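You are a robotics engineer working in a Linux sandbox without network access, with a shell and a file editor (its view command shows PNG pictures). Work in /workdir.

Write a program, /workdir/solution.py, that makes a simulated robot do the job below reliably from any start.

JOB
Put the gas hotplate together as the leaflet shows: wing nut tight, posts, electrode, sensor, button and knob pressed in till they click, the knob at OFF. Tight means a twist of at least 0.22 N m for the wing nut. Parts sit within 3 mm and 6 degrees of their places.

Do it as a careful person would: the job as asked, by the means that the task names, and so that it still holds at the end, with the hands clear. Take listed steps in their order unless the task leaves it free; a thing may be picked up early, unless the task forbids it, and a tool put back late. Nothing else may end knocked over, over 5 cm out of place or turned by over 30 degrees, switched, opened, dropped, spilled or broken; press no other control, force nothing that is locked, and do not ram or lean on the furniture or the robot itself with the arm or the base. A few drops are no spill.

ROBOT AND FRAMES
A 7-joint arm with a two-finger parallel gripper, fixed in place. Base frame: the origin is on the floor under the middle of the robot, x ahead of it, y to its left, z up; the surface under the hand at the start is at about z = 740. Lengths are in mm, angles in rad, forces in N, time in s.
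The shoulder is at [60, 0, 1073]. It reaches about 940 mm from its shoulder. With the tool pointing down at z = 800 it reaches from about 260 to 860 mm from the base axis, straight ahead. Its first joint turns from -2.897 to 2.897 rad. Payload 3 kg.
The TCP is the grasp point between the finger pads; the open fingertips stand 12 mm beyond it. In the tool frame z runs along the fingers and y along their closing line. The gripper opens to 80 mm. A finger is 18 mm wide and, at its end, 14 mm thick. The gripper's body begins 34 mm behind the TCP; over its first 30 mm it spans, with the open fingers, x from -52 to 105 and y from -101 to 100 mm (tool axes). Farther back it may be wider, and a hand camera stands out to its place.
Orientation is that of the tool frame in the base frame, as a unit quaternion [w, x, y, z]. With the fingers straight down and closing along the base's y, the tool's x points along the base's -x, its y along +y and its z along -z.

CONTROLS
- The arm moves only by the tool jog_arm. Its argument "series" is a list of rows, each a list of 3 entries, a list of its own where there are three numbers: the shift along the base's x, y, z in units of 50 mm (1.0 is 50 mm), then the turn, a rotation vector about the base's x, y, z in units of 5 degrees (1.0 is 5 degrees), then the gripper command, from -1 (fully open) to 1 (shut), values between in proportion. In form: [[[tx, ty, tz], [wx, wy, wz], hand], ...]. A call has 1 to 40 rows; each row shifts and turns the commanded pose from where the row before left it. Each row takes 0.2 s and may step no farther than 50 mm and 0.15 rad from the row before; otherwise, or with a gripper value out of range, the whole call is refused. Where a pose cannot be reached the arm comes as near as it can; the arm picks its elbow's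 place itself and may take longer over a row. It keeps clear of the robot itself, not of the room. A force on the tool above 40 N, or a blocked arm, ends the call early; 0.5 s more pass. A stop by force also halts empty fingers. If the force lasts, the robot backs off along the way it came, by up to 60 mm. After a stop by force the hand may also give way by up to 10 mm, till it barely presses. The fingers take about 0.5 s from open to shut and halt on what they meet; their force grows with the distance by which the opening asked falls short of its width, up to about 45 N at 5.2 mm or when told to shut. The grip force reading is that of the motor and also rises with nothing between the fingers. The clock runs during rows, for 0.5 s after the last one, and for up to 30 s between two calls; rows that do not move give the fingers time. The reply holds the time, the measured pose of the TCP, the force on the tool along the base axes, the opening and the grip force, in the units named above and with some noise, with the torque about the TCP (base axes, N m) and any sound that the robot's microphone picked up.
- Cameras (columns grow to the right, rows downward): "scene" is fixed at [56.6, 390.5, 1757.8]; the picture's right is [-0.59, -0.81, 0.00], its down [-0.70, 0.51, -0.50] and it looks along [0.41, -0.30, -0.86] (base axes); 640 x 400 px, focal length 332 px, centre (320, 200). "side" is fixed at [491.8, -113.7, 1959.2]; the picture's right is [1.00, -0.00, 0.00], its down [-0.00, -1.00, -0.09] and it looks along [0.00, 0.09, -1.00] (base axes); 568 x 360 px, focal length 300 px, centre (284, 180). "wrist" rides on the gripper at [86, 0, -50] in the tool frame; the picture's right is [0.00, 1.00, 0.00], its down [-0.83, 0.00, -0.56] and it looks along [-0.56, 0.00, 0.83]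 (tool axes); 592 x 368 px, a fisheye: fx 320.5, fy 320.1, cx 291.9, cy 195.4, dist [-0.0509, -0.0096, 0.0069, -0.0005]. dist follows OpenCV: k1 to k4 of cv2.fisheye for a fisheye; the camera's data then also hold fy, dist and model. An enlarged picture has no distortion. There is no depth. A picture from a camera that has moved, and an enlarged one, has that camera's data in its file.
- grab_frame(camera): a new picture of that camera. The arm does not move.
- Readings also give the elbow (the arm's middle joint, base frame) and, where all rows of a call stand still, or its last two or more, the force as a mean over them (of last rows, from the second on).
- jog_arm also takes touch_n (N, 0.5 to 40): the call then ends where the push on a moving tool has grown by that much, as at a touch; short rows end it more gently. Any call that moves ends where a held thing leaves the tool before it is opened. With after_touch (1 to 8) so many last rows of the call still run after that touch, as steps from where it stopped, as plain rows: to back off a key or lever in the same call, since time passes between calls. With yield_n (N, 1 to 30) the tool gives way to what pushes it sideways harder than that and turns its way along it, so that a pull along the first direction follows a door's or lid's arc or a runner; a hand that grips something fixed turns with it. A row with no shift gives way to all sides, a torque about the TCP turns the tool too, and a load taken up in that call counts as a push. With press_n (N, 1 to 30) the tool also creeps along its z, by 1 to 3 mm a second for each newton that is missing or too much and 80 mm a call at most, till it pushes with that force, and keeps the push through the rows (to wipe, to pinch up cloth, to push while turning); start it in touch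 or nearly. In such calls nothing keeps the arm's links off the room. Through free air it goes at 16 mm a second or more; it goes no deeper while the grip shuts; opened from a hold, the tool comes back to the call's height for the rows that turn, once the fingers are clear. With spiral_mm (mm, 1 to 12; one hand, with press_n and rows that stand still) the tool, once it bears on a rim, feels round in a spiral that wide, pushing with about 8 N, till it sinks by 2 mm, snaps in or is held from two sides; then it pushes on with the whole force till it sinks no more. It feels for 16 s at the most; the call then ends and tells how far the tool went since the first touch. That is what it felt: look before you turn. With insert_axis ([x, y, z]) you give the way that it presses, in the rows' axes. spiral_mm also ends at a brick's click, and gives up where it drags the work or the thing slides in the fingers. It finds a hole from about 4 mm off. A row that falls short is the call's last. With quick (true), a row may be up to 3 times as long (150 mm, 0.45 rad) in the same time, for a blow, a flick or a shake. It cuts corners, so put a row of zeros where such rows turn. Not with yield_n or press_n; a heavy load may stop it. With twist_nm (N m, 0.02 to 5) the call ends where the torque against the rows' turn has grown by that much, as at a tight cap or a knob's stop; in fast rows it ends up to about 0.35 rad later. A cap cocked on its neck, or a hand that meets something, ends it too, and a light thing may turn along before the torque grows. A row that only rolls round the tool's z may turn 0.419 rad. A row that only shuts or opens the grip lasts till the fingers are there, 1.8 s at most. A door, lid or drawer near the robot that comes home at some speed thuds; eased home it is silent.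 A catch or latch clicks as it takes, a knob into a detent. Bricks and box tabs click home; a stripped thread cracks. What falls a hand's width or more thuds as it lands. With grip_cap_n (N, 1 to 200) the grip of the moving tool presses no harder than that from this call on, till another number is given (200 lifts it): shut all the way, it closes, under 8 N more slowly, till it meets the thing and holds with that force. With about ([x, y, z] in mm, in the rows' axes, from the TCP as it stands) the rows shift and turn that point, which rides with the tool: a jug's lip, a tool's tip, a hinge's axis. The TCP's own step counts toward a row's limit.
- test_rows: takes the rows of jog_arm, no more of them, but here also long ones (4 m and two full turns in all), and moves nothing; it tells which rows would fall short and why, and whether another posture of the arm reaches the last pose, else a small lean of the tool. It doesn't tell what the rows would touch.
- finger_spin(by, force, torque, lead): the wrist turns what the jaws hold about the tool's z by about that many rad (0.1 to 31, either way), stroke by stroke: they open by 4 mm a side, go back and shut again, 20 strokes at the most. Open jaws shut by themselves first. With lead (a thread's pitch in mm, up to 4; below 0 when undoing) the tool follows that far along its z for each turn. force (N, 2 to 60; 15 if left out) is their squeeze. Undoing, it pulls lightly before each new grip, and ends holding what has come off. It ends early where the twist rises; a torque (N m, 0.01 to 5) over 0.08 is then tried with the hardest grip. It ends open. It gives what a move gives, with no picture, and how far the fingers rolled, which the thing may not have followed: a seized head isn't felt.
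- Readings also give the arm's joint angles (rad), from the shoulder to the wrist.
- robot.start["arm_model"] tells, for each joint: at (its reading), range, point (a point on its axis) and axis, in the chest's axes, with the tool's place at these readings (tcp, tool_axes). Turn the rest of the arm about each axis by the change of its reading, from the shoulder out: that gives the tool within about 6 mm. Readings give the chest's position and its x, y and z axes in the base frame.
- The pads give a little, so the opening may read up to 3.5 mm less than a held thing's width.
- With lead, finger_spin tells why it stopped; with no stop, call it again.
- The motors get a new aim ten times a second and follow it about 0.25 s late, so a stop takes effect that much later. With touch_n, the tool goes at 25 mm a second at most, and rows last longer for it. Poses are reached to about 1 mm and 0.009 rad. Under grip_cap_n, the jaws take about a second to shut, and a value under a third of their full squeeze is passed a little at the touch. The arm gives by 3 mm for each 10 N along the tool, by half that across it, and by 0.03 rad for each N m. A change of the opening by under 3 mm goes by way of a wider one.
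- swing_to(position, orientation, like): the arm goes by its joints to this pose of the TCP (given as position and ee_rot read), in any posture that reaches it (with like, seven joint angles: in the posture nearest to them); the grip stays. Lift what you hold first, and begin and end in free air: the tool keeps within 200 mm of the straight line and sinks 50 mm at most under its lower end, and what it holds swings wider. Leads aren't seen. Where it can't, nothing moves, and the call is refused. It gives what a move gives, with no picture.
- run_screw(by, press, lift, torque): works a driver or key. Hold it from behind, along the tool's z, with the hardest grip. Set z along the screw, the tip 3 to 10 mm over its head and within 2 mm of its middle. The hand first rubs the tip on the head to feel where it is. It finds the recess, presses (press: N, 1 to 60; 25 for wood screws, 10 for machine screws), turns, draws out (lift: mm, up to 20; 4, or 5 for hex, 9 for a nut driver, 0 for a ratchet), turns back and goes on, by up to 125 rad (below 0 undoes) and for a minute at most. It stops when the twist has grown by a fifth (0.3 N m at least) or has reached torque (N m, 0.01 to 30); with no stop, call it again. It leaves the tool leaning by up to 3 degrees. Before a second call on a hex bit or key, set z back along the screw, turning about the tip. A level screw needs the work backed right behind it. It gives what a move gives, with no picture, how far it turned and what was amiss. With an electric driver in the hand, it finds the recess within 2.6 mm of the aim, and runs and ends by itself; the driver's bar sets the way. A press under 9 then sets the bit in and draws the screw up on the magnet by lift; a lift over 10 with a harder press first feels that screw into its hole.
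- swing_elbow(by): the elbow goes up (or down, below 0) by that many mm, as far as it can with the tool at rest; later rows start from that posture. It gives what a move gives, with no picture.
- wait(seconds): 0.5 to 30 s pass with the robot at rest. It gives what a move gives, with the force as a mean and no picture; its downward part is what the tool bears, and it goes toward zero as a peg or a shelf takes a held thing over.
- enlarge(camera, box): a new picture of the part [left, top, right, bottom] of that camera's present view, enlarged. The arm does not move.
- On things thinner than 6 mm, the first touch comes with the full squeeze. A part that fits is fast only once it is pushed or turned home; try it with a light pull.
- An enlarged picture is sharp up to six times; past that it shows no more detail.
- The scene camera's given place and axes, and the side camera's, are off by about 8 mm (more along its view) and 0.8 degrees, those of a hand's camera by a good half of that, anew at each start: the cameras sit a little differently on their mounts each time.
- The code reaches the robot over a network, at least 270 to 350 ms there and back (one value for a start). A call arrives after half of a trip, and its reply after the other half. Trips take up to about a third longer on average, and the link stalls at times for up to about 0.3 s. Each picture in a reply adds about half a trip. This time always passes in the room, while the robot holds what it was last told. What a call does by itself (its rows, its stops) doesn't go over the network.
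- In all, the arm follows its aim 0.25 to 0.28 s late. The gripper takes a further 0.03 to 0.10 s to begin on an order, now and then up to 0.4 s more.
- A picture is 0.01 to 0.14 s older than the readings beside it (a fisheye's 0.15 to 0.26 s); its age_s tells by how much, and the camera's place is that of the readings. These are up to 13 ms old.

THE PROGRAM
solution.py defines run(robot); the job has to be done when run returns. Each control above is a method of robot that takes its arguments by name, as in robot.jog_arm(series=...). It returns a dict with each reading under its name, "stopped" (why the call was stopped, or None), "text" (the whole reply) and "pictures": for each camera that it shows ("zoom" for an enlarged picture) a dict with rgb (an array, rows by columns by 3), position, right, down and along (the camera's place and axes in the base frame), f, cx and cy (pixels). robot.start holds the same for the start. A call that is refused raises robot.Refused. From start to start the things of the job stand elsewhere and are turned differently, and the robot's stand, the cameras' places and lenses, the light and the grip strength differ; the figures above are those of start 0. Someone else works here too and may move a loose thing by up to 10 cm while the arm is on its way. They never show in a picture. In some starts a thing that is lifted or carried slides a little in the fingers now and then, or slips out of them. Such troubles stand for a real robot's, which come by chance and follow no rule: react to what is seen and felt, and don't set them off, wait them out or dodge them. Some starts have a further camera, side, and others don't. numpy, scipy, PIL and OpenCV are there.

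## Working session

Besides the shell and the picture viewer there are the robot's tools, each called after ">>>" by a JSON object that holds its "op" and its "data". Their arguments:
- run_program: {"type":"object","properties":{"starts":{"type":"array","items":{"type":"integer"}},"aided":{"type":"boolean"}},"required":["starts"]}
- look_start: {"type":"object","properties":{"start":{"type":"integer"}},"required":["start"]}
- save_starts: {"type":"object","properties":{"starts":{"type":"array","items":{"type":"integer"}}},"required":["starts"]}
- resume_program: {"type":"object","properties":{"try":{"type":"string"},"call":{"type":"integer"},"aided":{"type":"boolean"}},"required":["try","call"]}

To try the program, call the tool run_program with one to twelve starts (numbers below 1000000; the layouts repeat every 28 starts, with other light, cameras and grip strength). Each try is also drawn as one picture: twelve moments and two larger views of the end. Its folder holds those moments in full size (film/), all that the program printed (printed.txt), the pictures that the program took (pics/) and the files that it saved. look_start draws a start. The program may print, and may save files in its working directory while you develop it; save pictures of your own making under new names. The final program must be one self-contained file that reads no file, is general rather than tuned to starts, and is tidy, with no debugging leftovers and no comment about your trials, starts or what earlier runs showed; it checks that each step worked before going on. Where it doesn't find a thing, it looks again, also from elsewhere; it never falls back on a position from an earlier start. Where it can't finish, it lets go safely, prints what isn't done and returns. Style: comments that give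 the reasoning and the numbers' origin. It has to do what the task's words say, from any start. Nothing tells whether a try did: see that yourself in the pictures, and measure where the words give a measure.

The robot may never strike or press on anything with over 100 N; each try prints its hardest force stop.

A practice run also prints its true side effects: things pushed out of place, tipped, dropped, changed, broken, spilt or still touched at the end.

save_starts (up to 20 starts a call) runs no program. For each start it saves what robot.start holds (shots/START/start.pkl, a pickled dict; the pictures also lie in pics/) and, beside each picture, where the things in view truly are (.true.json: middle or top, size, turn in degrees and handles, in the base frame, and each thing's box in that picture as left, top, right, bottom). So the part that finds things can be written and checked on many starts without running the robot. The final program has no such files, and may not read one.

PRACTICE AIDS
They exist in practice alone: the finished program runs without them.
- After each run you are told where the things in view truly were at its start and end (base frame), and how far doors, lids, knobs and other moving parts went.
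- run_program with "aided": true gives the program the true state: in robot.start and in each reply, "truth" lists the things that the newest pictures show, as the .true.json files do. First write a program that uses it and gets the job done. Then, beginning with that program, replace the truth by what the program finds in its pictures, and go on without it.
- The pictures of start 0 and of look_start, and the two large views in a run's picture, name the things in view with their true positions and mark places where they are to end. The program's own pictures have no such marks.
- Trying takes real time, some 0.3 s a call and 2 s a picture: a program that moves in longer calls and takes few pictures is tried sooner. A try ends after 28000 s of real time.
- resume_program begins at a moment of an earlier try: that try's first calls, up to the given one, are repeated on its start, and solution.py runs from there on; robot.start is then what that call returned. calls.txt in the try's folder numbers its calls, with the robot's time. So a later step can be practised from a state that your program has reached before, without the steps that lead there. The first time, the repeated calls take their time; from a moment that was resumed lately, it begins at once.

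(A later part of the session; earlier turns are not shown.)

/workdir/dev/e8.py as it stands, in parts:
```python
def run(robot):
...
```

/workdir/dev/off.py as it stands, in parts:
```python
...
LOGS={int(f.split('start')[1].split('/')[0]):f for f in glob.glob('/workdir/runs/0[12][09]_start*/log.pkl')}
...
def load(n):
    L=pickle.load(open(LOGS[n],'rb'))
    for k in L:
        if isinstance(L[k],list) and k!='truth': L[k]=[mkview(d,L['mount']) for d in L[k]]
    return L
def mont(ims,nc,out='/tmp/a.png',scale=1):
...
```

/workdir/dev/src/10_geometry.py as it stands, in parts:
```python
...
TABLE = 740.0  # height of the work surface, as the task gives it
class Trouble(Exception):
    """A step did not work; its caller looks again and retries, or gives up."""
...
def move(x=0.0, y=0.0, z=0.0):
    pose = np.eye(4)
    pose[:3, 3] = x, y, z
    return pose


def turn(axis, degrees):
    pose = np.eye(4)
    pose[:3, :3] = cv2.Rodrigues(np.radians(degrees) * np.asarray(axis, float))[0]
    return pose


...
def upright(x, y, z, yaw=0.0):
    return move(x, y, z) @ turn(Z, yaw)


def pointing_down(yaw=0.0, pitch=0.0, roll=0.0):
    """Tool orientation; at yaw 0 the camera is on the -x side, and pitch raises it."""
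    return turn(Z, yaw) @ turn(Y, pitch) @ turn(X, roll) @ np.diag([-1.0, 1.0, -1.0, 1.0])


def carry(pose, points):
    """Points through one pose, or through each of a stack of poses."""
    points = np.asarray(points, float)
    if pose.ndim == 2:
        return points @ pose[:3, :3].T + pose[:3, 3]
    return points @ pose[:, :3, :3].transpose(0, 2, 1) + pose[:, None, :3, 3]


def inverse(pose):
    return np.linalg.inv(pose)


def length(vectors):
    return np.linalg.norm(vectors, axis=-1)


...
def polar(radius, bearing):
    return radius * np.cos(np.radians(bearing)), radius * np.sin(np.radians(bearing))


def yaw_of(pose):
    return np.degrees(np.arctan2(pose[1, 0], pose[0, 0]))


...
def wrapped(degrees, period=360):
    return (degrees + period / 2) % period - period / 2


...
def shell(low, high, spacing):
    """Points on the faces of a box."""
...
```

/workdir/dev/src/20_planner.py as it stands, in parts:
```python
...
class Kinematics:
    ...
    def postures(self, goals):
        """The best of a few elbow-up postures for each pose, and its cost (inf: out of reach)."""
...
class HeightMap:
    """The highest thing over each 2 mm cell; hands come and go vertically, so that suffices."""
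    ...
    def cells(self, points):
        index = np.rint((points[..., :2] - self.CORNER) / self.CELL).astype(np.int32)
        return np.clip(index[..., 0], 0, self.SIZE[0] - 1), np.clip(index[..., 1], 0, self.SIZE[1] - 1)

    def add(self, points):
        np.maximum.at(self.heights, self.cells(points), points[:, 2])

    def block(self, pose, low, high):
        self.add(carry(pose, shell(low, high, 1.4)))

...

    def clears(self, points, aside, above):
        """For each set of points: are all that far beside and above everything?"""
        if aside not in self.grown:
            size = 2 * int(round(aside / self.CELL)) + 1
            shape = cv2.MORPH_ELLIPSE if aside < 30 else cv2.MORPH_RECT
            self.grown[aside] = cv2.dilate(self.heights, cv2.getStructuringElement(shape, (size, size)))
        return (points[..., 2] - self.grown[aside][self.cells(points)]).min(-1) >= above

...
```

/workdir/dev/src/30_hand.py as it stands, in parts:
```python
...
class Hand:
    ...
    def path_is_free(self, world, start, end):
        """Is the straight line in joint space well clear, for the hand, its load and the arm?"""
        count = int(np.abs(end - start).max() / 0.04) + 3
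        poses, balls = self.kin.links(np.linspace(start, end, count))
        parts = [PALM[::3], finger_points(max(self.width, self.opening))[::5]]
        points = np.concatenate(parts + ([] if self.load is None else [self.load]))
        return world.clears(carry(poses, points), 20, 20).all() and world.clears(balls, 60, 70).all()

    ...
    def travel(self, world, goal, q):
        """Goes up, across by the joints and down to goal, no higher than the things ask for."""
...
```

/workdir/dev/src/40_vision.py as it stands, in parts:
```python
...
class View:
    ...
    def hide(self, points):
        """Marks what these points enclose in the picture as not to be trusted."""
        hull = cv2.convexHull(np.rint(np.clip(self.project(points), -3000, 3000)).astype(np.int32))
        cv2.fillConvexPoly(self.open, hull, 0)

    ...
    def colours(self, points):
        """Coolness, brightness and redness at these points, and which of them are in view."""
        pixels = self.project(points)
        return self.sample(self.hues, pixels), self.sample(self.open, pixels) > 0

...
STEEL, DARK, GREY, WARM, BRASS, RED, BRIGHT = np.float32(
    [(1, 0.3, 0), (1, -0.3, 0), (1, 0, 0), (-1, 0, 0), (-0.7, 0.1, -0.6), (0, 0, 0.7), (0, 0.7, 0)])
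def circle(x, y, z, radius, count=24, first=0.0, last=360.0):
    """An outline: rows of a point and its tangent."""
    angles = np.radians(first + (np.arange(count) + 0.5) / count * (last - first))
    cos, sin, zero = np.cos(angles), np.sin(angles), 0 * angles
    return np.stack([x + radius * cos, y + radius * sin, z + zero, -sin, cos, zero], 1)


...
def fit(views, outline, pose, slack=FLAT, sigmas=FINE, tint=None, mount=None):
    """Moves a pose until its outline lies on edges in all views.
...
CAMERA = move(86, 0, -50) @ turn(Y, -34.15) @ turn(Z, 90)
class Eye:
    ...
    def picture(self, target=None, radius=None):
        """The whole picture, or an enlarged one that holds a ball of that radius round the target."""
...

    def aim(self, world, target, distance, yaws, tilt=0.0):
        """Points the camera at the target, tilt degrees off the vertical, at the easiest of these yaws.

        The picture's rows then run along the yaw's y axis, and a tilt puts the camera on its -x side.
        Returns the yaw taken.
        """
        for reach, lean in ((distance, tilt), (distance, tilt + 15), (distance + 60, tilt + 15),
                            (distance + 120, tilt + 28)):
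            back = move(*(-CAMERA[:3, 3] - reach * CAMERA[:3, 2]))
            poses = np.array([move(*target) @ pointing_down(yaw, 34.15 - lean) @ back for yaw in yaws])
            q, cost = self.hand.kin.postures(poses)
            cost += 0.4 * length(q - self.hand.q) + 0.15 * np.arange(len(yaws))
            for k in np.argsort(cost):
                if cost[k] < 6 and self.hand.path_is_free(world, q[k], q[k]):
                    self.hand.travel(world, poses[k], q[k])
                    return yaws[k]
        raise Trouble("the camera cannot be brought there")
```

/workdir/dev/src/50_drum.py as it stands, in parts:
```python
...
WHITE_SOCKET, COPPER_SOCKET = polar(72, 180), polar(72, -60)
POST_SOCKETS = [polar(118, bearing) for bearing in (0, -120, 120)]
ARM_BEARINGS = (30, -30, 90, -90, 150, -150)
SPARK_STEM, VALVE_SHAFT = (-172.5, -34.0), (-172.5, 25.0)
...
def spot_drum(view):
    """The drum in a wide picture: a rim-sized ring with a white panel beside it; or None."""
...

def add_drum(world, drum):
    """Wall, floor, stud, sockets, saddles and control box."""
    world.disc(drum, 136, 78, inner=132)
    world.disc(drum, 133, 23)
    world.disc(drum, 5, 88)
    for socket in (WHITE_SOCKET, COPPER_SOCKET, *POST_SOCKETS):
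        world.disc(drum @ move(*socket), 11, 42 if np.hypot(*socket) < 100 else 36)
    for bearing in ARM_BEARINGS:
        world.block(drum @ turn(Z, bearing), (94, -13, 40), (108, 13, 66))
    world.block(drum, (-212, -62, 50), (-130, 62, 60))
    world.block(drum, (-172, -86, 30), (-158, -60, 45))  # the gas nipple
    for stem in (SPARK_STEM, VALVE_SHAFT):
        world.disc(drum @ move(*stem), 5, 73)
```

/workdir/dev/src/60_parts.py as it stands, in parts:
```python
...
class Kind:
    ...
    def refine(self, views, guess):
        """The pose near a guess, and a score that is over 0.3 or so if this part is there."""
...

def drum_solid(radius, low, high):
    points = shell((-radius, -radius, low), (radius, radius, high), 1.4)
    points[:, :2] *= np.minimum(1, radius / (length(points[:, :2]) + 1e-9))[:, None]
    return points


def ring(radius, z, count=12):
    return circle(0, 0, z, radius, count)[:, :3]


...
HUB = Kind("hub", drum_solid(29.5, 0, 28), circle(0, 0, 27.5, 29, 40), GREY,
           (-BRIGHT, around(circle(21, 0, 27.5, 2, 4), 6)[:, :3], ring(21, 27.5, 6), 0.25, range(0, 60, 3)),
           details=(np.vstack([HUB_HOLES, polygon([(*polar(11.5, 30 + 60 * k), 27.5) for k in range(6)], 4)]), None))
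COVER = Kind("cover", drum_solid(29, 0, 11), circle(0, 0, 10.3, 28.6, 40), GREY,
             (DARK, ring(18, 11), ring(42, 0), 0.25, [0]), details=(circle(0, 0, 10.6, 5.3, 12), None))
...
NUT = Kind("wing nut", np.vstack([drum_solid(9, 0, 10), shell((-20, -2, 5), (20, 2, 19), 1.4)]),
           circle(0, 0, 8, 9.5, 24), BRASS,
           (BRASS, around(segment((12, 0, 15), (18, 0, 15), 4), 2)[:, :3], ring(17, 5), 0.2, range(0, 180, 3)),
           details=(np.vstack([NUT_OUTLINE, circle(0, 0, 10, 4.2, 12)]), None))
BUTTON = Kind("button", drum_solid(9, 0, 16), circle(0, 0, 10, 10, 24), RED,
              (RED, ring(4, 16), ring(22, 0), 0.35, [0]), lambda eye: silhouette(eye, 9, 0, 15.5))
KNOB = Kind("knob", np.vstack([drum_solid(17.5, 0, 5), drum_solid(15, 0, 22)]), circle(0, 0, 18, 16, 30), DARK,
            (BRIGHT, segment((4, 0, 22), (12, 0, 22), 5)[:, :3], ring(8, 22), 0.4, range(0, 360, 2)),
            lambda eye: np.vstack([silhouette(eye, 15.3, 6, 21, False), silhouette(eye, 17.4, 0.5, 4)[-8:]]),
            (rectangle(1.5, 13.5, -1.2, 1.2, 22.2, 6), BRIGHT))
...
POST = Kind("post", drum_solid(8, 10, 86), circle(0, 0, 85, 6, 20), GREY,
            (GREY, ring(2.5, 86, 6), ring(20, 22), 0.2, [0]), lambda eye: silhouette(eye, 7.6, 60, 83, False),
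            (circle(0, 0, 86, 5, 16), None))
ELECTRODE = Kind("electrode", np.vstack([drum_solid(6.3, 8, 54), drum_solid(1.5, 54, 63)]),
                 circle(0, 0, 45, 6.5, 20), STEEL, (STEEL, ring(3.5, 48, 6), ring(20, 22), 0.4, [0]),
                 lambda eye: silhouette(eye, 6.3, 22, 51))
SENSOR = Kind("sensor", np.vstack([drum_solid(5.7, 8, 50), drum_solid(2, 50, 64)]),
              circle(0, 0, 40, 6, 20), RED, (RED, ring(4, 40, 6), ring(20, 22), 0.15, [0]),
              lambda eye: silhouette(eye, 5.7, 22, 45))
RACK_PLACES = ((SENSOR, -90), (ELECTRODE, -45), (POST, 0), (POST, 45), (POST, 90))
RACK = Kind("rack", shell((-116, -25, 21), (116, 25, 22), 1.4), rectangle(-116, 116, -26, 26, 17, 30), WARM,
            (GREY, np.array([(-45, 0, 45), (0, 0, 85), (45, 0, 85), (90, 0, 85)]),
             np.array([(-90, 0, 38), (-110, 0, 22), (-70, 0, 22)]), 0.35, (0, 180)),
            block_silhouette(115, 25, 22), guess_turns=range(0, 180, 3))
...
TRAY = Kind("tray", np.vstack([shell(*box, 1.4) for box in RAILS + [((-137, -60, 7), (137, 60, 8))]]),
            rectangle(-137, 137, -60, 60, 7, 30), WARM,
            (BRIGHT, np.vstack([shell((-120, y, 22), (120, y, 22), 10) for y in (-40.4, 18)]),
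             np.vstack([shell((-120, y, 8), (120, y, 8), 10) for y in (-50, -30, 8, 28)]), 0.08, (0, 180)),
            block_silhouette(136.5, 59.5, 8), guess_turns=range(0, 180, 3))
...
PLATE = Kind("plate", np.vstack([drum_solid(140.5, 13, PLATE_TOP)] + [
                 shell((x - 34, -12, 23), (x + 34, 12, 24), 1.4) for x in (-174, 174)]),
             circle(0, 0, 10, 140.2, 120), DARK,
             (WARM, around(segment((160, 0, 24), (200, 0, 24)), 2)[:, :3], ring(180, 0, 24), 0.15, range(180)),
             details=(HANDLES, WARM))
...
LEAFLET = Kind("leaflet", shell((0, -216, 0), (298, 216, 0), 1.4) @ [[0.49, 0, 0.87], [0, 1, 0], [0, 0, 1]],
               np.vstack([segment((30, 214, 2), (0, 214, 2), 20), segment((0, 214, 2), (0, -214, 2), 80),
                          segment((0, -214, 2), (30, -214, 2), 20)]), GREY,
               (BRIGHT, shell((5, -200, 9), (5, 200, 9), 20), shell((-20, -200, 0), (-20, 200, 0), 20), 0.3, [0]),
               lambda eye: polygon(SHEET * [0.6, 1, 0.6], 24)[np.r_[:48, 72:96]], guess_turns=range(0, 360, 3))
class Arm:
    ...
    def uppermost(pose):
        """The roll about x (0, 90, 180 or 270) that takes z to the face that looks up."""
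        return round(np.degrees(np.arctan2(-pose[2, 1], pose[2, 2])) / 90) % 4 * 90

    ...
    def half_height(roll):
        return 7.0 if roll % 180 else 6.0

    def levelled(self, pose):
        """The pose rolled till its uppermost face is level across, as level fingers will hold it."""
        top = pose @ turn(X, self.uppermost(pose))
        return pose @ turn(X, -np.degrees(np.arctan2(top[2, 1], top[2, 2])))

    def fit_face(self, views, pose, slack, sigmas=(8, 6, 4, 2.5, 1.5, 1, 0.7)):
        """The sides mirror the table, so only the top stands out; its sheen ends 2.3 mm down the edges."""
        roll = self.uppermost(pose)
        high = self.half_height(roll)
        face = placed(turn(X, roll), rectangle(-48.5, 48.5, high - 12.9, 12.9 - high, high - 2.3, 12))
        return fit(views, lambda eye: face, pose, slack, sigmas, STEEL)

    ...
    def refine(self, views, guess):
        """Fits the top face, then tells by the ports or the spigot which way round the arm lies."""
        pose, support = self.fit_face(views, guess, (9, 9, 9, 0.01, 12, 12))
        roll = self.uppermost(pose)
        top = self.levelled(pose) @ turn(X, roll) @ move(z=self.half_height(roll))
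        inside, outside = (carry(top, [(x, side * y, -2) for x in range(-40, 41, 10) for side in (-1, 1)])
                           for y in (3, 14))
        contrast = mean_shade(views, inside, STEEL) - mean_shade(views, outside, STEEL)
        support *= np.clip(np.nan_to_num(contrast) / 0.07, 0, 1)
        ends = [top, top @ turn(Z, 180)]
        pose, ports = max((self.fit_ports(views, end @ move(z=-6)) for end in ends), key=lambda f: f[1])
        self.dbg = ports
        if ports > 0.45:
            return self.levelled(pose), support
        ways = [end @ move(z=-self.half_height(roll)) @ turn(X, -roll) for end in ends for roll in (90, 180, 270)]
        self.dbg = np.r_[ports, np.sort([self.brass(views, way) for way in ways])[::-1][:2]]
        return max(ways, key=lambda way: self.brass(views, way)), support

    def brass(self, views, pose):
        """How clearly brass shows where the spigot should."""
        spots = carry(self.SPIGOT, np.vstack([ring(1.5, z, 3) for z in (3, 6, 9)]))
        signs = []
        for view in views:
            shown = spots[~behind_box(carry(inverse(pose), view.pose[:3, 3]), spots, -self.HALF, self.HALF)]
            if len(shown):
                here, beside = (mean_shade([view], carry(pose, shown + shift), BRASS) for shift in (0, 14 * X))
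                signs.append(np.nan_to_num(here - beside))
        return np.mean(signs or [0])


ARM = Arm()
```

```bash
cd /workdir; python3 - <<'E'
s=open('dev/src/60_parts.py').read()
a=s.index("        self.dbg = ports"); b=s.index("    def brass(")
s=s[:a]+'''        if ports > 0.45:
            return self.levelled(pose), support
        ways = [end @ move(z=-self.half_height(roll)) @ turn(X, -roll) for end in ends for roll in (90, 180, 270)]
        ways += [way @ move(-9) for way in ways[1::3]]  # a spigot on top may have passed for the bar's end
        pose = max(ways, key=lambda way: self.brass(views, way))
        return self.fit_face(views, pose, (3, 1, 1, 0.01, 1, 1), (3, 2, 1, 0.7))[0], support

'''+s[b:]
open('dev/src/60_parts.py','w').write(s)
s=open('dev/src/40_vision.py').read()
a=s.index("    def aim(self")
s=s[:a]+'''    def aim(self, world, target, distance, sides, yaws=range(0, 360, 20)):
        """Points the camera at the target from the first of these sides that is easy and has a free view.

        A side is a bearing and a tilt off the vertical. Returns the one taken.
        """
        best = None
        for rank, (bearing, tilt) in enumerate(sides):
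            frame = move(*target) @ turn((*polar(1, bearing + 90), 0), tilt)
            if not world.clears(carry(frame, np.outer(np.arange(30, distance, 4), Z)), 4, 0):
                continue
            back = move(*(-CAMERA[:3, 3] - distance * CAMERA[:3, 2]))
            poses = np.array([frame @ pointing_down(yaw, 34.15) @ back for yaw in yaws])
            q, cost = self.hand.kin.postures(poses)
            cost += 0.5 * length(q - self.hand.q) + rank
            for k in np.argsort(cost):
                if cost[k] < (best[0] if best else np.inf) and self.hand.path_is_free(world, q[k], q[k]):
                    best = cost[k], poses[k], q[k], (bearing, tilt)
            if best and best[0] < rank + 2.5:
                break
        if not best:
            raise Trouble("the camera cannot be brought there")
        self.hand.travel(world, best[1], best[2])
        return best[3]


'''
open('dev/src/40_vision.py','w').write(s)
E
cat > dev/src/70_scene.py <<'E'
# ---------------------------------------------------------------- where everything is

class Part:
    def __init__(self, kind, pose):
        self.kind, self.pose = kind, pose
        self.fitted = False  # it is in its place on the hotplate
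        self.flat = False  # an arm that is known to lie level

    @property
    def centre(self):
        return carry(self.pose, self.kind.middle)


LOOSE = ((LEAFLET, 1), (PLATE, 1), (RACK, 1), (TRAY, 1), (HUB, 1), (COVER, 1), (KNOB, 1), (BUTTON, 1), (NUT, 1),
         (ARM, 6))
FOUND = 0.3  # parts score 0.4 to 0.9 where they are, other things less than 0.2


class Scene:
    """Finds the things on the table and keeps track of them."""

    def __init__(self, hand, eye):
        self.hand, self.eye = hand, eye
        self.drum = self.table = self.table_half = None
        self.parts = []
        self.room = HeightMap()

    def all(self, kind):
        return [part for part in self.parts if part.kind is kind]

    def one(self, kind):
        """The next loose part of a kind; the table is searched again if none is known."""
        for _ in range(3):
            loose = [part for part in self.all(kind) if not part.fitted]
            if loose:
                return loose[0]
            self.survey()
        raise Trouble(f"no {kind.name} is to be seen")

    def map(self, but=None, floor=TABLE):
        world = HeightMap()
        np.maximum(self.room.heights, floor, out=world.heights)
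        world.add(carry(self.drum, DRUM_SOLID))
        for part in self.parts:
            if part is not but:
                world.add(carry(part.pose, part.kind.solid))
        return world

    def from_above(self, target):
        """Sides to look from: straight above, else ever more from the robot's side."""
        home = np.degrees(np.arctan2(-target[1], -target[0]))
        return [(home, 0), (home, 12), (home + 60, 20), (home - 60, 20), (home, 25), (home + 180, 15), (home, 40)]

    def wide_view(self, world, x, y, height):
        target = carry(self.drum, (x, y, 0))
        self.eye.aim(world, target + 100 * Z, height - 100, self.from_above(target),
                     yaw_of(self.drum) + np.array([0, -20, 20, -45, 45]))
        return self.eye.picture()

    def find_drum(self):
        """Finds the drum from high up, then the table's edges and the leaflet, the only tall thing."""
        unknown = HeightMap()
        unknown.heights[:] = TABLE + 260
        for x, y in ((560, 0), (480, -350), (480, 350), (650, 0)):
            self.eye.aim(unknown, (x, y, TABLE + 300), 340, [(180, 0), (180, 15)], [0])
            self.drum = spot_drum(self.eye.picture())
            if self.drum is not None:
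                break
        else:
            raise Trouble("the drum is not to be seen")
        views = []
        for y in (350, -150):
            target = carry(self.drum, (0, y, 300))
            self.eye.aim(unknown, target, 300, self.from_above(target), [yaw_of(self.drum)])
            views.append(self.eye.picture())
        self.find_table(views)
        self.parts += self.search(LEAFLET, views, 1, reach=500)

    def find_table(self, views):
        """The wood round the drum. Past its far and left edges are walls, past the right one a bench."""
        x, y = np.meshgrid(np.arange(-600, 700, 6.0), np.arange(-900, 1100, 6.0))
        shown = [view.colours(carry(self.drum, np.stack([x, y, 0 * x], -1))) for view in views]
        coolness = np.min([np.where(seen, hues @ GREY, 9) for hues, seen in shown], 0)
        near = (np.hypot(x, y) > 180) & (np.hypot(x, y) < 280)
        wood = ndimage.binary_opening(coolness < np.median(coolness[near]) + 0.11, iterations=3)
        labels = ndimage.label(wood)[0]
        wood = np.isin(labels, labels[near & wood])
        centre, size, yaw = cv2.minAreaRect(np.float32(np.stack([x[wood], y[wood]], 1)))
        self.table = self.drum @ upright(*centre, 0, wrapped(yaw, 90))
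        self.table_half = np.array(size if abs(wrapped(yaw, 180)) < 45 else size[::-1]) / 2
        x, y, _ = np.moveaxis(carry(inverse(self.table), self.room.places()), -1, 0)
        self.room.heights[y < -self.table_half[1] - 170] = TABLE + 150
        self.room.heights[(x > self.table_half[0] + 10) | (y > self.table_half[1] + 10)] = TABLE + 2000

    def calibrate(self):
        """Five views of the drum from all round tell both its place and how the camera sits."""
        world, centre, views = self.map(floor=TABLE + 90), carry(self.drum, (-35, 0, 45)), []
        for yaw, tilt, distance in ((-90, 25, 260), (0, 0, 330), (0, 35, 250), (90, 25, 260), (160, 0, 250)):
            yaw += yaw_of(self.drum)
            self.eye.aim(world, centre + 50 * Z * (tilt == 0), distance - 50 * (tilt == 0), [(yaw + 180, tilt)],
                         yaw + np.array([0, -25, 25]), blind=True)
            views.append(self.eye.picture(centre, 190))
        self.drum, support, self.eye.mount = fit(views, drum_outline, self.drum, (20, 20, 0.3, 0.01, 0.01, 5),
                                                 (12, 9, 6, 4, 2.5, 1.5, 1, 1, 0.7), mount=self.eye.mount)
        if support < 0.5:
            raise Trouble("the drum could not be measured")

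    def screen(self, view, kind):
        """Blanks the tall things, which hide parts and have patterns that could pass for them."""
        for solid in DRUM_HULLS:
            view.hide(carry(self.drum, solid))
        for part in self.parts:
            if (part.kind is LEAFLET and kind is not LEAFLET) or (part.kind in PEGS and kind is ARM):
                view.hide(carry(part.pose, part.kind.solid[::37]))

    def clashes(self, part, others):
        """Is it off the table, or just another thing seen once more?"""
        if (np.abs(carry(inverse(self.table), part.centre)[:2]) > self.table_half).any():
            return True
        for other in others:
            x, y, _ = carry(inverse(other.pose), part.centre)
            if other.kind is ARM and part.kind is ARM:
                offset = carry(turn(Z, -yaw_of(other.pose)), part.centre - other.centre)
                if abs(offset[0]) < 60 and abs(offset[1]) < 9 and abs(other.pose[:3, 0] @ part.pose[:3, 0]) > 0.9:
                    return True
            elif other.kind is not ARM and other.kind.radius < 40 and np.hypot(x, y) < other.kind.radius + 4:
                return True
        return False

    def search(self, kind, views, wanted, centre=None, reach=270, but=None):
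        """The parts of a kind that show best in these views, leaving out those already known."""
        known, found, guesses = [part for part in self.parts if part is not but], [], []
        for view in views:
            self.screen(view, kind)
            guesses += kind.guesses(view, view.pose[:3, 3] if centre is None else centre, reach, 0.35)
        for _, guess in sorted(guesses, key=lambda g: -g[0])[:12 + 12 * wanted]:
            part = Part(kind, guess)
            if self.clashes(part, known) or any(score > 0.45 and length(part.centre - other.centre) < 20
                                                for score, other in found):
                continue
            seeing = [view for view in views if view.colours(part.centre[None])[1][0]]
            seeing.sort(key=lambda view: length(view.pose[:2, 3] - part.centre[:2]))
            if seeing:
                part.pose, score = kind.refine(seeing[:3], guess)
                found.append((score, part))
        kept = []
        for score, part in sorted(found, key=lambda f: -f[0]):
            if score > FOUND and len(kept) < wanted and not self.clashes(part, known + kept):
                kept.append(part)
        return kept

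    def survey(self):
        """Looks over the whole table, in two rows of five views, for all that is still loose."""
        world, views = self.map(floor=TABLE + 90), []
        rows = np.linspace(110 - self.table_half[1], self.table_half[1] - 240, 5)
        jitter = np.random.uniform(-25, 25, 2) * (len(self.parts) > 1)  # a second survey sees it from elsewhere
        for x, y in [(-230, y) for y in rows] + [(70, y) for y in rows[::-1]]:
            try:
                place = carry(inverse(self.drum) @ self.table, (x + jitter[0], y + jitter[1], 0))
                views.append(self.wide_view(world, *place[:2], 360))
            except Trouble:
                continue
        self.take_stock(views)

    def take_stock(self, views):
        self.parts = [part for part in self.parts if part.fitted or part.kind is LEAFLET]
        for kind, count in LOOSE:
            if len(self.all(kind)) < count:
                self.parts += self.search(kind, views, count - len(self.all(kind)))
            for rack in self.all(RACK) if kind is RACK else []:
                for peg, x in RACK_PLACES:
                    guess = rack.pose @ move(x)
                    views.sort(key=lambda view: length(view.pose[:2, 3] - guess[:2, 3]))
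                    if peg.refine(views[:2], guess)[1] > 0.1:
                        self.parts.append(Part(peg, guess))

    def close_views(self, part):
        """A view from above; for an arm, whose height is not known, one from each side."""
        world, centre, kind = self.map(but=part), part.centre, part.kind
        if kind is not ARM:
            self.eye.aim(world, centre, 170 + 1.1 * kind.radius, self.from_above(centre))
            return [self.eye.picture(centre, kind.radius + 35)]
        views, yaw = [], yaw_of(part.pose)
        sides = [[(yaw + side + off, tilt) for off, tilt in ((0, 20), (45, 25), (-45, 25), (0, 6))]
                 + self.from_above(centre)[::-1] for side in (90, -90)]
        for choices in sides:
            taken = self.eye.aim(world, centre, 210, choices)
            sides[1][:] = [side for side in sides[1] if length(np.subtract(polar(side[1], side[0]),
                                                                           polar(taken[1], taken[0]))) > 18]
            views.append(self.eye.picture(centre, 80))
        return views

    def locate(self, kind, choose=None):
        """Measures a loose part from close by. If it has been moved, looks round it, then everywhere."""
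        for attempt in range(5):
            part = self.one(kind) if choose is None else choose()
            views = self.close_views(part)
            found = self.search(kind, views, 1, part.centre, kind.radius + 25, but=part)
            if found and length(found[0].centre - part.centre) < 25:
                part.pose = found[0].pose
                if kind is ARM:
                    self.lay_flat(part, views)
                return part
            if not found and attempt % 2 == 0:
                x, y, _ = carry(inverse(self.drum), part.centre)
                found = self.search(kind, [self.wide_view(self.map(), x, y, 330)], 1, part.centre,
                                    kind.radius + 130, but=part)
            if found:
                part.pose = found[0].pose
            else:
                self.survey()
        raise Trouble(f"the {kind.name} cannot be made out")

    def lay_flat(self, part, views):
        """An arm on its side or back, with only level ground under it, lies flat on that."""
        roll, world = ARM.uppermost(part.pose), self.map(but=part)
        ground = world.under(carry(part.pose, ARM.solid[::7]))
        level = np.median(ground) + ARM.half_height(roll)
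        part.flat = roll != 0 and np.ptp(ground) < 2 and abs(part.pose[2, 3] - level) < 5 and abs(part.pose[2, 0]) < 0.1
        if part.flat:
            guess = upright(*part.pose[:2, 3], level, yaw_of(part.pose)) @ turn(X, -roll)
            slack = (3, 3, 0.01, 0.01, 0.01, 3) if roll == 180 else (3, 0.01, 3, 0.01, 3, 0.01)
            part.pose = ARM.fit_face(views, guess, slack)[0]


E
python3 - <<'E'
s=open('/workdir/dev/src/50_drum.py').read()
a=s.index("def add_drum")
s=s[:a]+'''def column(radius, low, high, inner=0.0):
    """Points on an upright cylinder, or on a tube."""
    points = shell((-radius, -radius, low), (radius, radius, high), 1.4)
    points[:, :2] *= np.minimum(1, radius / (length(points[:, :2]) + 1e-9))[:, None]
    return points[length(points[:, :2]) >= inner]


# Wall, floor, stud, control box, gas nipple, saddles, sockets and stems.
DRUM_SOLID = np.vstack(
    [column(136, 78, 78, 132), column(133, 23, 23), column(5, 88, 88),
     shell((-212, -62, 60), (-130, 62, 60), 1.4), shell((-172, -86, 45), (-158, -60, 45), 1.4)]
    + [carry(turn(Z, bearing), shell((94, -13, 66), (108, 13, 66), 1.4)) for bearing in ARM_BEARINGS]
    + [column(10, 42, 42) + (*socket, 0) for socket in (WHITE_SOCKET, COPPER_SOCKET)]
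    + [column(11, 36, 36) + (*socket, 0) for socket in POST_SOCKETS]
    + [column(5, 73, 73) + (*stem, 0) for stem in (SPARK_STEM, VALVE_SHAFT)])
DRUM_HULLS = (np.vstack([circle(0, 0, z, 137, 40)[:, :3] for z in (10, 79)]),
              shell((-214, -64, 15), (-130, 64, 61), 200), shell((-174, -90, 28), (-156, -60, 47), 200))


'''
open('/workdir/dev/src/50_drum.py','w').write(s)
s=open('/workdir/dev/src/60_parts.py').read()
a=s.index("def drum_solid("); b=s.index("def ring(")
s=(s[:a]+s[b:]).replace("drum_solid(","column(").replace("RACK_PLACES = ","PEGS = (POST, ELECTRODE, SENSOR)\nRACK_PLACES = ")
open('/workdir/dev/src/60_parts.py','w').write(s)
s=open('/workdir/dev/src/20_planner.py').read()
a=s.index("    def block(self"); b=s.index("    def clears(")
s=s[:a]+'''    def places(self):
        return np.dstack([np.indices(self.SIZE).transpose(1, 2, 0) * self.CELL + self.CORNER, self.heights])

    def under(self, points):
        return self.heights[self.cells(points)]

'''+s[b:]
open('/workdir/dev/src/20_planner.py','w').write(s)
s=open('/workdir/dev/src/40_vision.py').read()
s=s.replace("yaws=range(0, 360, 20)):","yaws=range(0, 360, 20), blind=False):").replace("if not world.clears(carry(frame, np.outer(np.arange(30, distance, 4), Z)), 4, 0):","if not (blind or world.clears(carry(frame, np.outer(np.arange(30, distance, 4), Z)), 4, 0)):")
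open('/workdir/dev/src/40_vision.py','w').write(s)
E
cat > /tmp/t.py <<'E'
t0=__import__('time').time()
exec(open('/workdir/dev/off.py').read())
print('import',time.time()-t0)
NM={'burner arm':ARM,'burner hub':HUB,'burner cover':COVER,'wing nut':NUT,'crepe plate':PLATE,'plate post':POST,'spark electrode':ELECTRODE,'flame sensor':SENSOR}
SC={}
for n in sorted(LOGS):
    L=load(n); t0=time.time(); S=Scene(None,None); S.drum=L['drum']; S.find_table(L['high'][1:]); S.parts+=S.search(LEAFLET,L['high'][1:],1,reach=500); t1=time.time()
    S.take_stock(L['survey']); T=inverse(S.drum)
    print(n,'t %.0f %.0f'%(t1-t0,time.time()-t1),'table',carry(T@S.table,[[*-S.table_half,0],[*S.table_half,0]])[:,:2].ravel().round(),round(yaw_of(T@S.table),1),[(k.name,len(S.all(k))) for k,c in LOOSE+((POST,3),(SENSOR,1),(ELECTRODE,1)) if len(S.all(k))!=c],[(p.kind.name[:4],*carry(T,p.centre)[:2].round().astype(int).tolist(),round(yaw_of(T@p.pose))) for p in S.parts if p.kind in (LEAFLET,TRAY,RACK,KNOB,BUTTON)])
    out=[]
    for t in L['truth']:
        k=NM.get(t['name'])
        if k and S.all(k):
            p=min(S.all(k),key=lambda p:length(p.centre[:2]-t['centre'][:2])); c=carry(p.pose,(0,0,-5.5)) if k is ARM else p.centre; e=c-t['centre']
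            out.append('%s %.0f'%(k.name[-3:],length(e if k is ARM else e[:2]))+(' y%.0f'%wrapped(yaw_of(p.pose)-t['yaw'],{ARM:360,HUB:60}.get(k,180)) if k in (ARM,HUB,NUT,PLATE) else ''))
    print('   ',', '.join(out)); SC[n]=dict(drum=S.drum,table=S.table,half=S.table_half,room=S.room.heights,parts=[(p.kind.name,p.pose) for p in S.parts],truth=L['truth'])
pickle.dump(SC,open('/tmp/sc.pkl','wb'))
E
python3 /tmp/t.py
```

```text
import 1.2215631008148193
0 t 4 27 table [-294. -486.  426.  750.] 0.0 [] [('leaf', 197, 240, 5), ('rack', -55, -335, -4), ('tray', -25, -210, 1), ('knob', -201, 434, -49), ('butt', -168, 172, 1)]
    hub 0 y-0, arm 2 y-0, arm 4 y-0, arm 10 y-1, arm 2 y-0, arm 12 y-179, arm 12 y-180, ver 2, ate 1 y1, nut 1 y0, ost 1, ost 0, ost 0, ode 1, sor 1
1 t 4 28 table [-288. -510.  432.  726.] 0.0 [] [('leaf', 214, 292, 2), ('rack', -40, -400, -18), ('tray', -19, -244, -1), ('knob', -220, 427, -26), ('butt', -229, 103, 45)]
    hub 2 y0, arm 12 y-179, arm 14 y-0, arm 4 y-1, arm 2 y-1, arm 13 y-0, arm 13 y180, ver 1, ate 2 y0, nut 1 y0, ost 1, ost 1, ost 1, ode 1, sor 1
2 t 4 27 table [-288. -504.  438.  732.] 0.0 [] [('leaf', 200, 276, -5), ('rack', -4, -375, -13), ('tray', 7, -236, 1), ('knob', -233, 376, -163), ('butt', -241, 127, 45)]
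    hub 1 y-0, arm 2 y-0, arm 2 y0, arm 3 y-1, arm 11 y180, arm 13 y-0, arm 13 y-180, ver 1, ate 1 y0, nut 2 y1, ost 1, ost 1, ost 1, ode 1, sor 2
3 t 5 40 table [-288. -504.  438.  726.] -0.0 [('leaflet', 0)] [('rack', -21, -345, -6), ('tray', -29, -232, 3), ('knob', -226, 377, 168), ('butt', -132, 140, 0)]
    hub 1 y-1, arm 3 y-0, arm 3 y1, arm 2 y-0, arm 1 y2, arm 3 y0, arm 11 y-1, ver 1, ate 2 y-0, nut 6 y-1, ost 1, ost 1, ost 1, ode 2, sor 4
5 t 5 27 table [-293. -500.  445.  732.] -0.5 [] [('leaf', 206, 226, 1), ('rack', -28, -391, 5), ('tray', -17, -231, -2), ('knob', -237, 498, 140), ('butt', -234, 86, -45)]
    hub 1 y1, arm 4 y1, arm 13 y1, arm 14 y-180, arm 12 y180, arm 2 y2, arm 1 y-1, ver 2, ate 1 y-1, nut 1 y0, ost 1, ost 1, ost 1, ode 1, sor 0
7 t 5 36 table [-288. -510.  432.  732.] 0.0 [('leaflet', 0)] [('rack', 4, -373, -16), ('tray', -20, -229, 0), ('knob', -213, 400, -15), ('butt', -237, 46, -45)]
    hub 1 y-0, arm 2 y0, arm 1 y-0, arm 0 y-1, arm 1 y0, arm 1 y-1, arm 13 y180, ver 1, ate 0 y-0, nut 1 y0, ost 1, ost 1, ost 1, ode 1, sor 1
9 t 4 27 table [-314. -486.  439.  730.] -1.4 [] [('leaf', 194, 236, 3), ('rack', -29, -334, -2), ('tray', -45, -222, -5), ('knob', -245, 387, -28), ('butt', -241, 135, -1)]
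    hub 1 y0, arm 2 y1, arm 2 y-1, arm 1 y-0, arm 2 y0, arm 9 y-0, arm 2 y-1, ver 2, ate 2 y-0, nut 1 y-1, ost 2, ost 2, ost 3, ode 2, sor 2
10 t 4 44 table [-282. -504.  432.  732.] 0.0 [('leaflet', 0)] [('rack', -4, -346, 0), ('tray', -21, -225, -3), ('knob', -245, 443, 163), ('butt', -248, 0, 45)]
    hub 1 y-0, arm 2 y0, arm 9 y3, arm 2 y-1, arm 15 y0, arm 3 y-1, arm 2 y-1, ver 1, ate 1 y-0, nut 1 y6, ost 1, ost 2, ost 2, ode 1, sor 1
```

```bash
cd /workdir; cat > /tmp/t.py <<'E'
exec(open('/workdir/dev/off.py').read())
ims=[]
for n in (3,7,10,0):
    L=load(n); S=Scene(None,None); S.drum=L['drum']; S.find_table(L['high'][1:])
    for v in L['high'][1:]:
        S.screen(v,LEAFLET); G=LEAFLET.guesses(v,v.pose[:3,3],500,.2)[:3]
        print(n,[(round(float(s),2),carry(inverse(S.drum),p[:3,3])[:2].round().tolist(),round(yaw_of(inverse(S.drum)@p)),round(float(LEAFLET.refine(L['high'][1:],p)[1]),2)) for s,p in G])
    ims.append(L['high'][2].rgb*L['high'][2].open[...,None])
mont(ims[:3],3,scale=.7)
import cProfile,pstats
cProfile.run("S.parts+=S.search(LEAFLET,L['high'][1:],1,reach=500);S.take_stock(L['survey'])",'/tmp/p'); pstats.Stats('/tmp/p').sort_stats('tottime').print_stats(6)
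E
python3 /tmp/t.py | grep -v '^$' | cut -c1-180
```

```text
3 [(0.76, [-51.0, -517.0], -90, 0.0), (0.72, [3.0, -516.0], -93, 0.0), (0.66, [-287.0, -179.0], -180, 0.0)]
3 [(0.75, [-288.0, 103.0], -180, 0.0), (0.73, [-289.0, 340.0], -180, 0.0), (0.65, [-289.0, 292.0], -180, 0.0)]
7 [(0.68, [-50.0, -517.0], -90, 0.0), (0.67, [-287.0, -138.0], -180, 0.0), (0.65, [-287.0, 28.0], -180, 0.0)]
7 [(0.73, [-287.0, 141.0], -180, 0.0), (0.64, [-287.0, 73.0], -180, 0.0), (0.63, [-287.0, 175.0], -180, 0.0)]
10 [(0.69, [-51.0, -515.0], -87, 0.0), (0.67, [-286.0, -203.0], -180, 0.0), (0.62, [-288.0, -281.0], -180, 0.0)]
10 [(0.75, [-287.0, 79.0], -180, 0.0), (0.7, [-286.0, 323.0], -180, 0.0), (0.66, [-288.0, 287.0], -180, 0.0)]
0 [(0.72, [-51.0, -500.0], -89, 0.0), (0.69, [197.0, 240.0], 4, 0.67), (0.67, [-294.0, 152.0], -179, 0.0)]
0 [(0.72, [-295.0, 367.0], -179, 0.0), (0.67, [-296.0, 472.0], -179, 0.0), (0.65, [-297.0, 523.0], -179, 0.0)]
Mon Dec 21 19:21:53 2026    /tmp/p
         4575795 function calls in 38.741 seconds
   Ordered by: internal time
   List reduced from 260 to 6 due to restriction <6>
   ncalls  tottime  percall  cumtime  percall filename:lineno(function)
     4242   19.446    0.005   19.446    0.005 {filter2D}
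    34871    2.198    0.000    4.865    0.000 <string>:403(project)
      366    1.947    0.005   13.824    0.038 <string>:524(fit)
     5856    1.631    0.000    5.504    0.001 <string>:425(edges)
    33692    1.129    0.000    1.129    0.000 {remap}
      101    0.752    0.007   22.876    0.226 <string>:565(spot)
```

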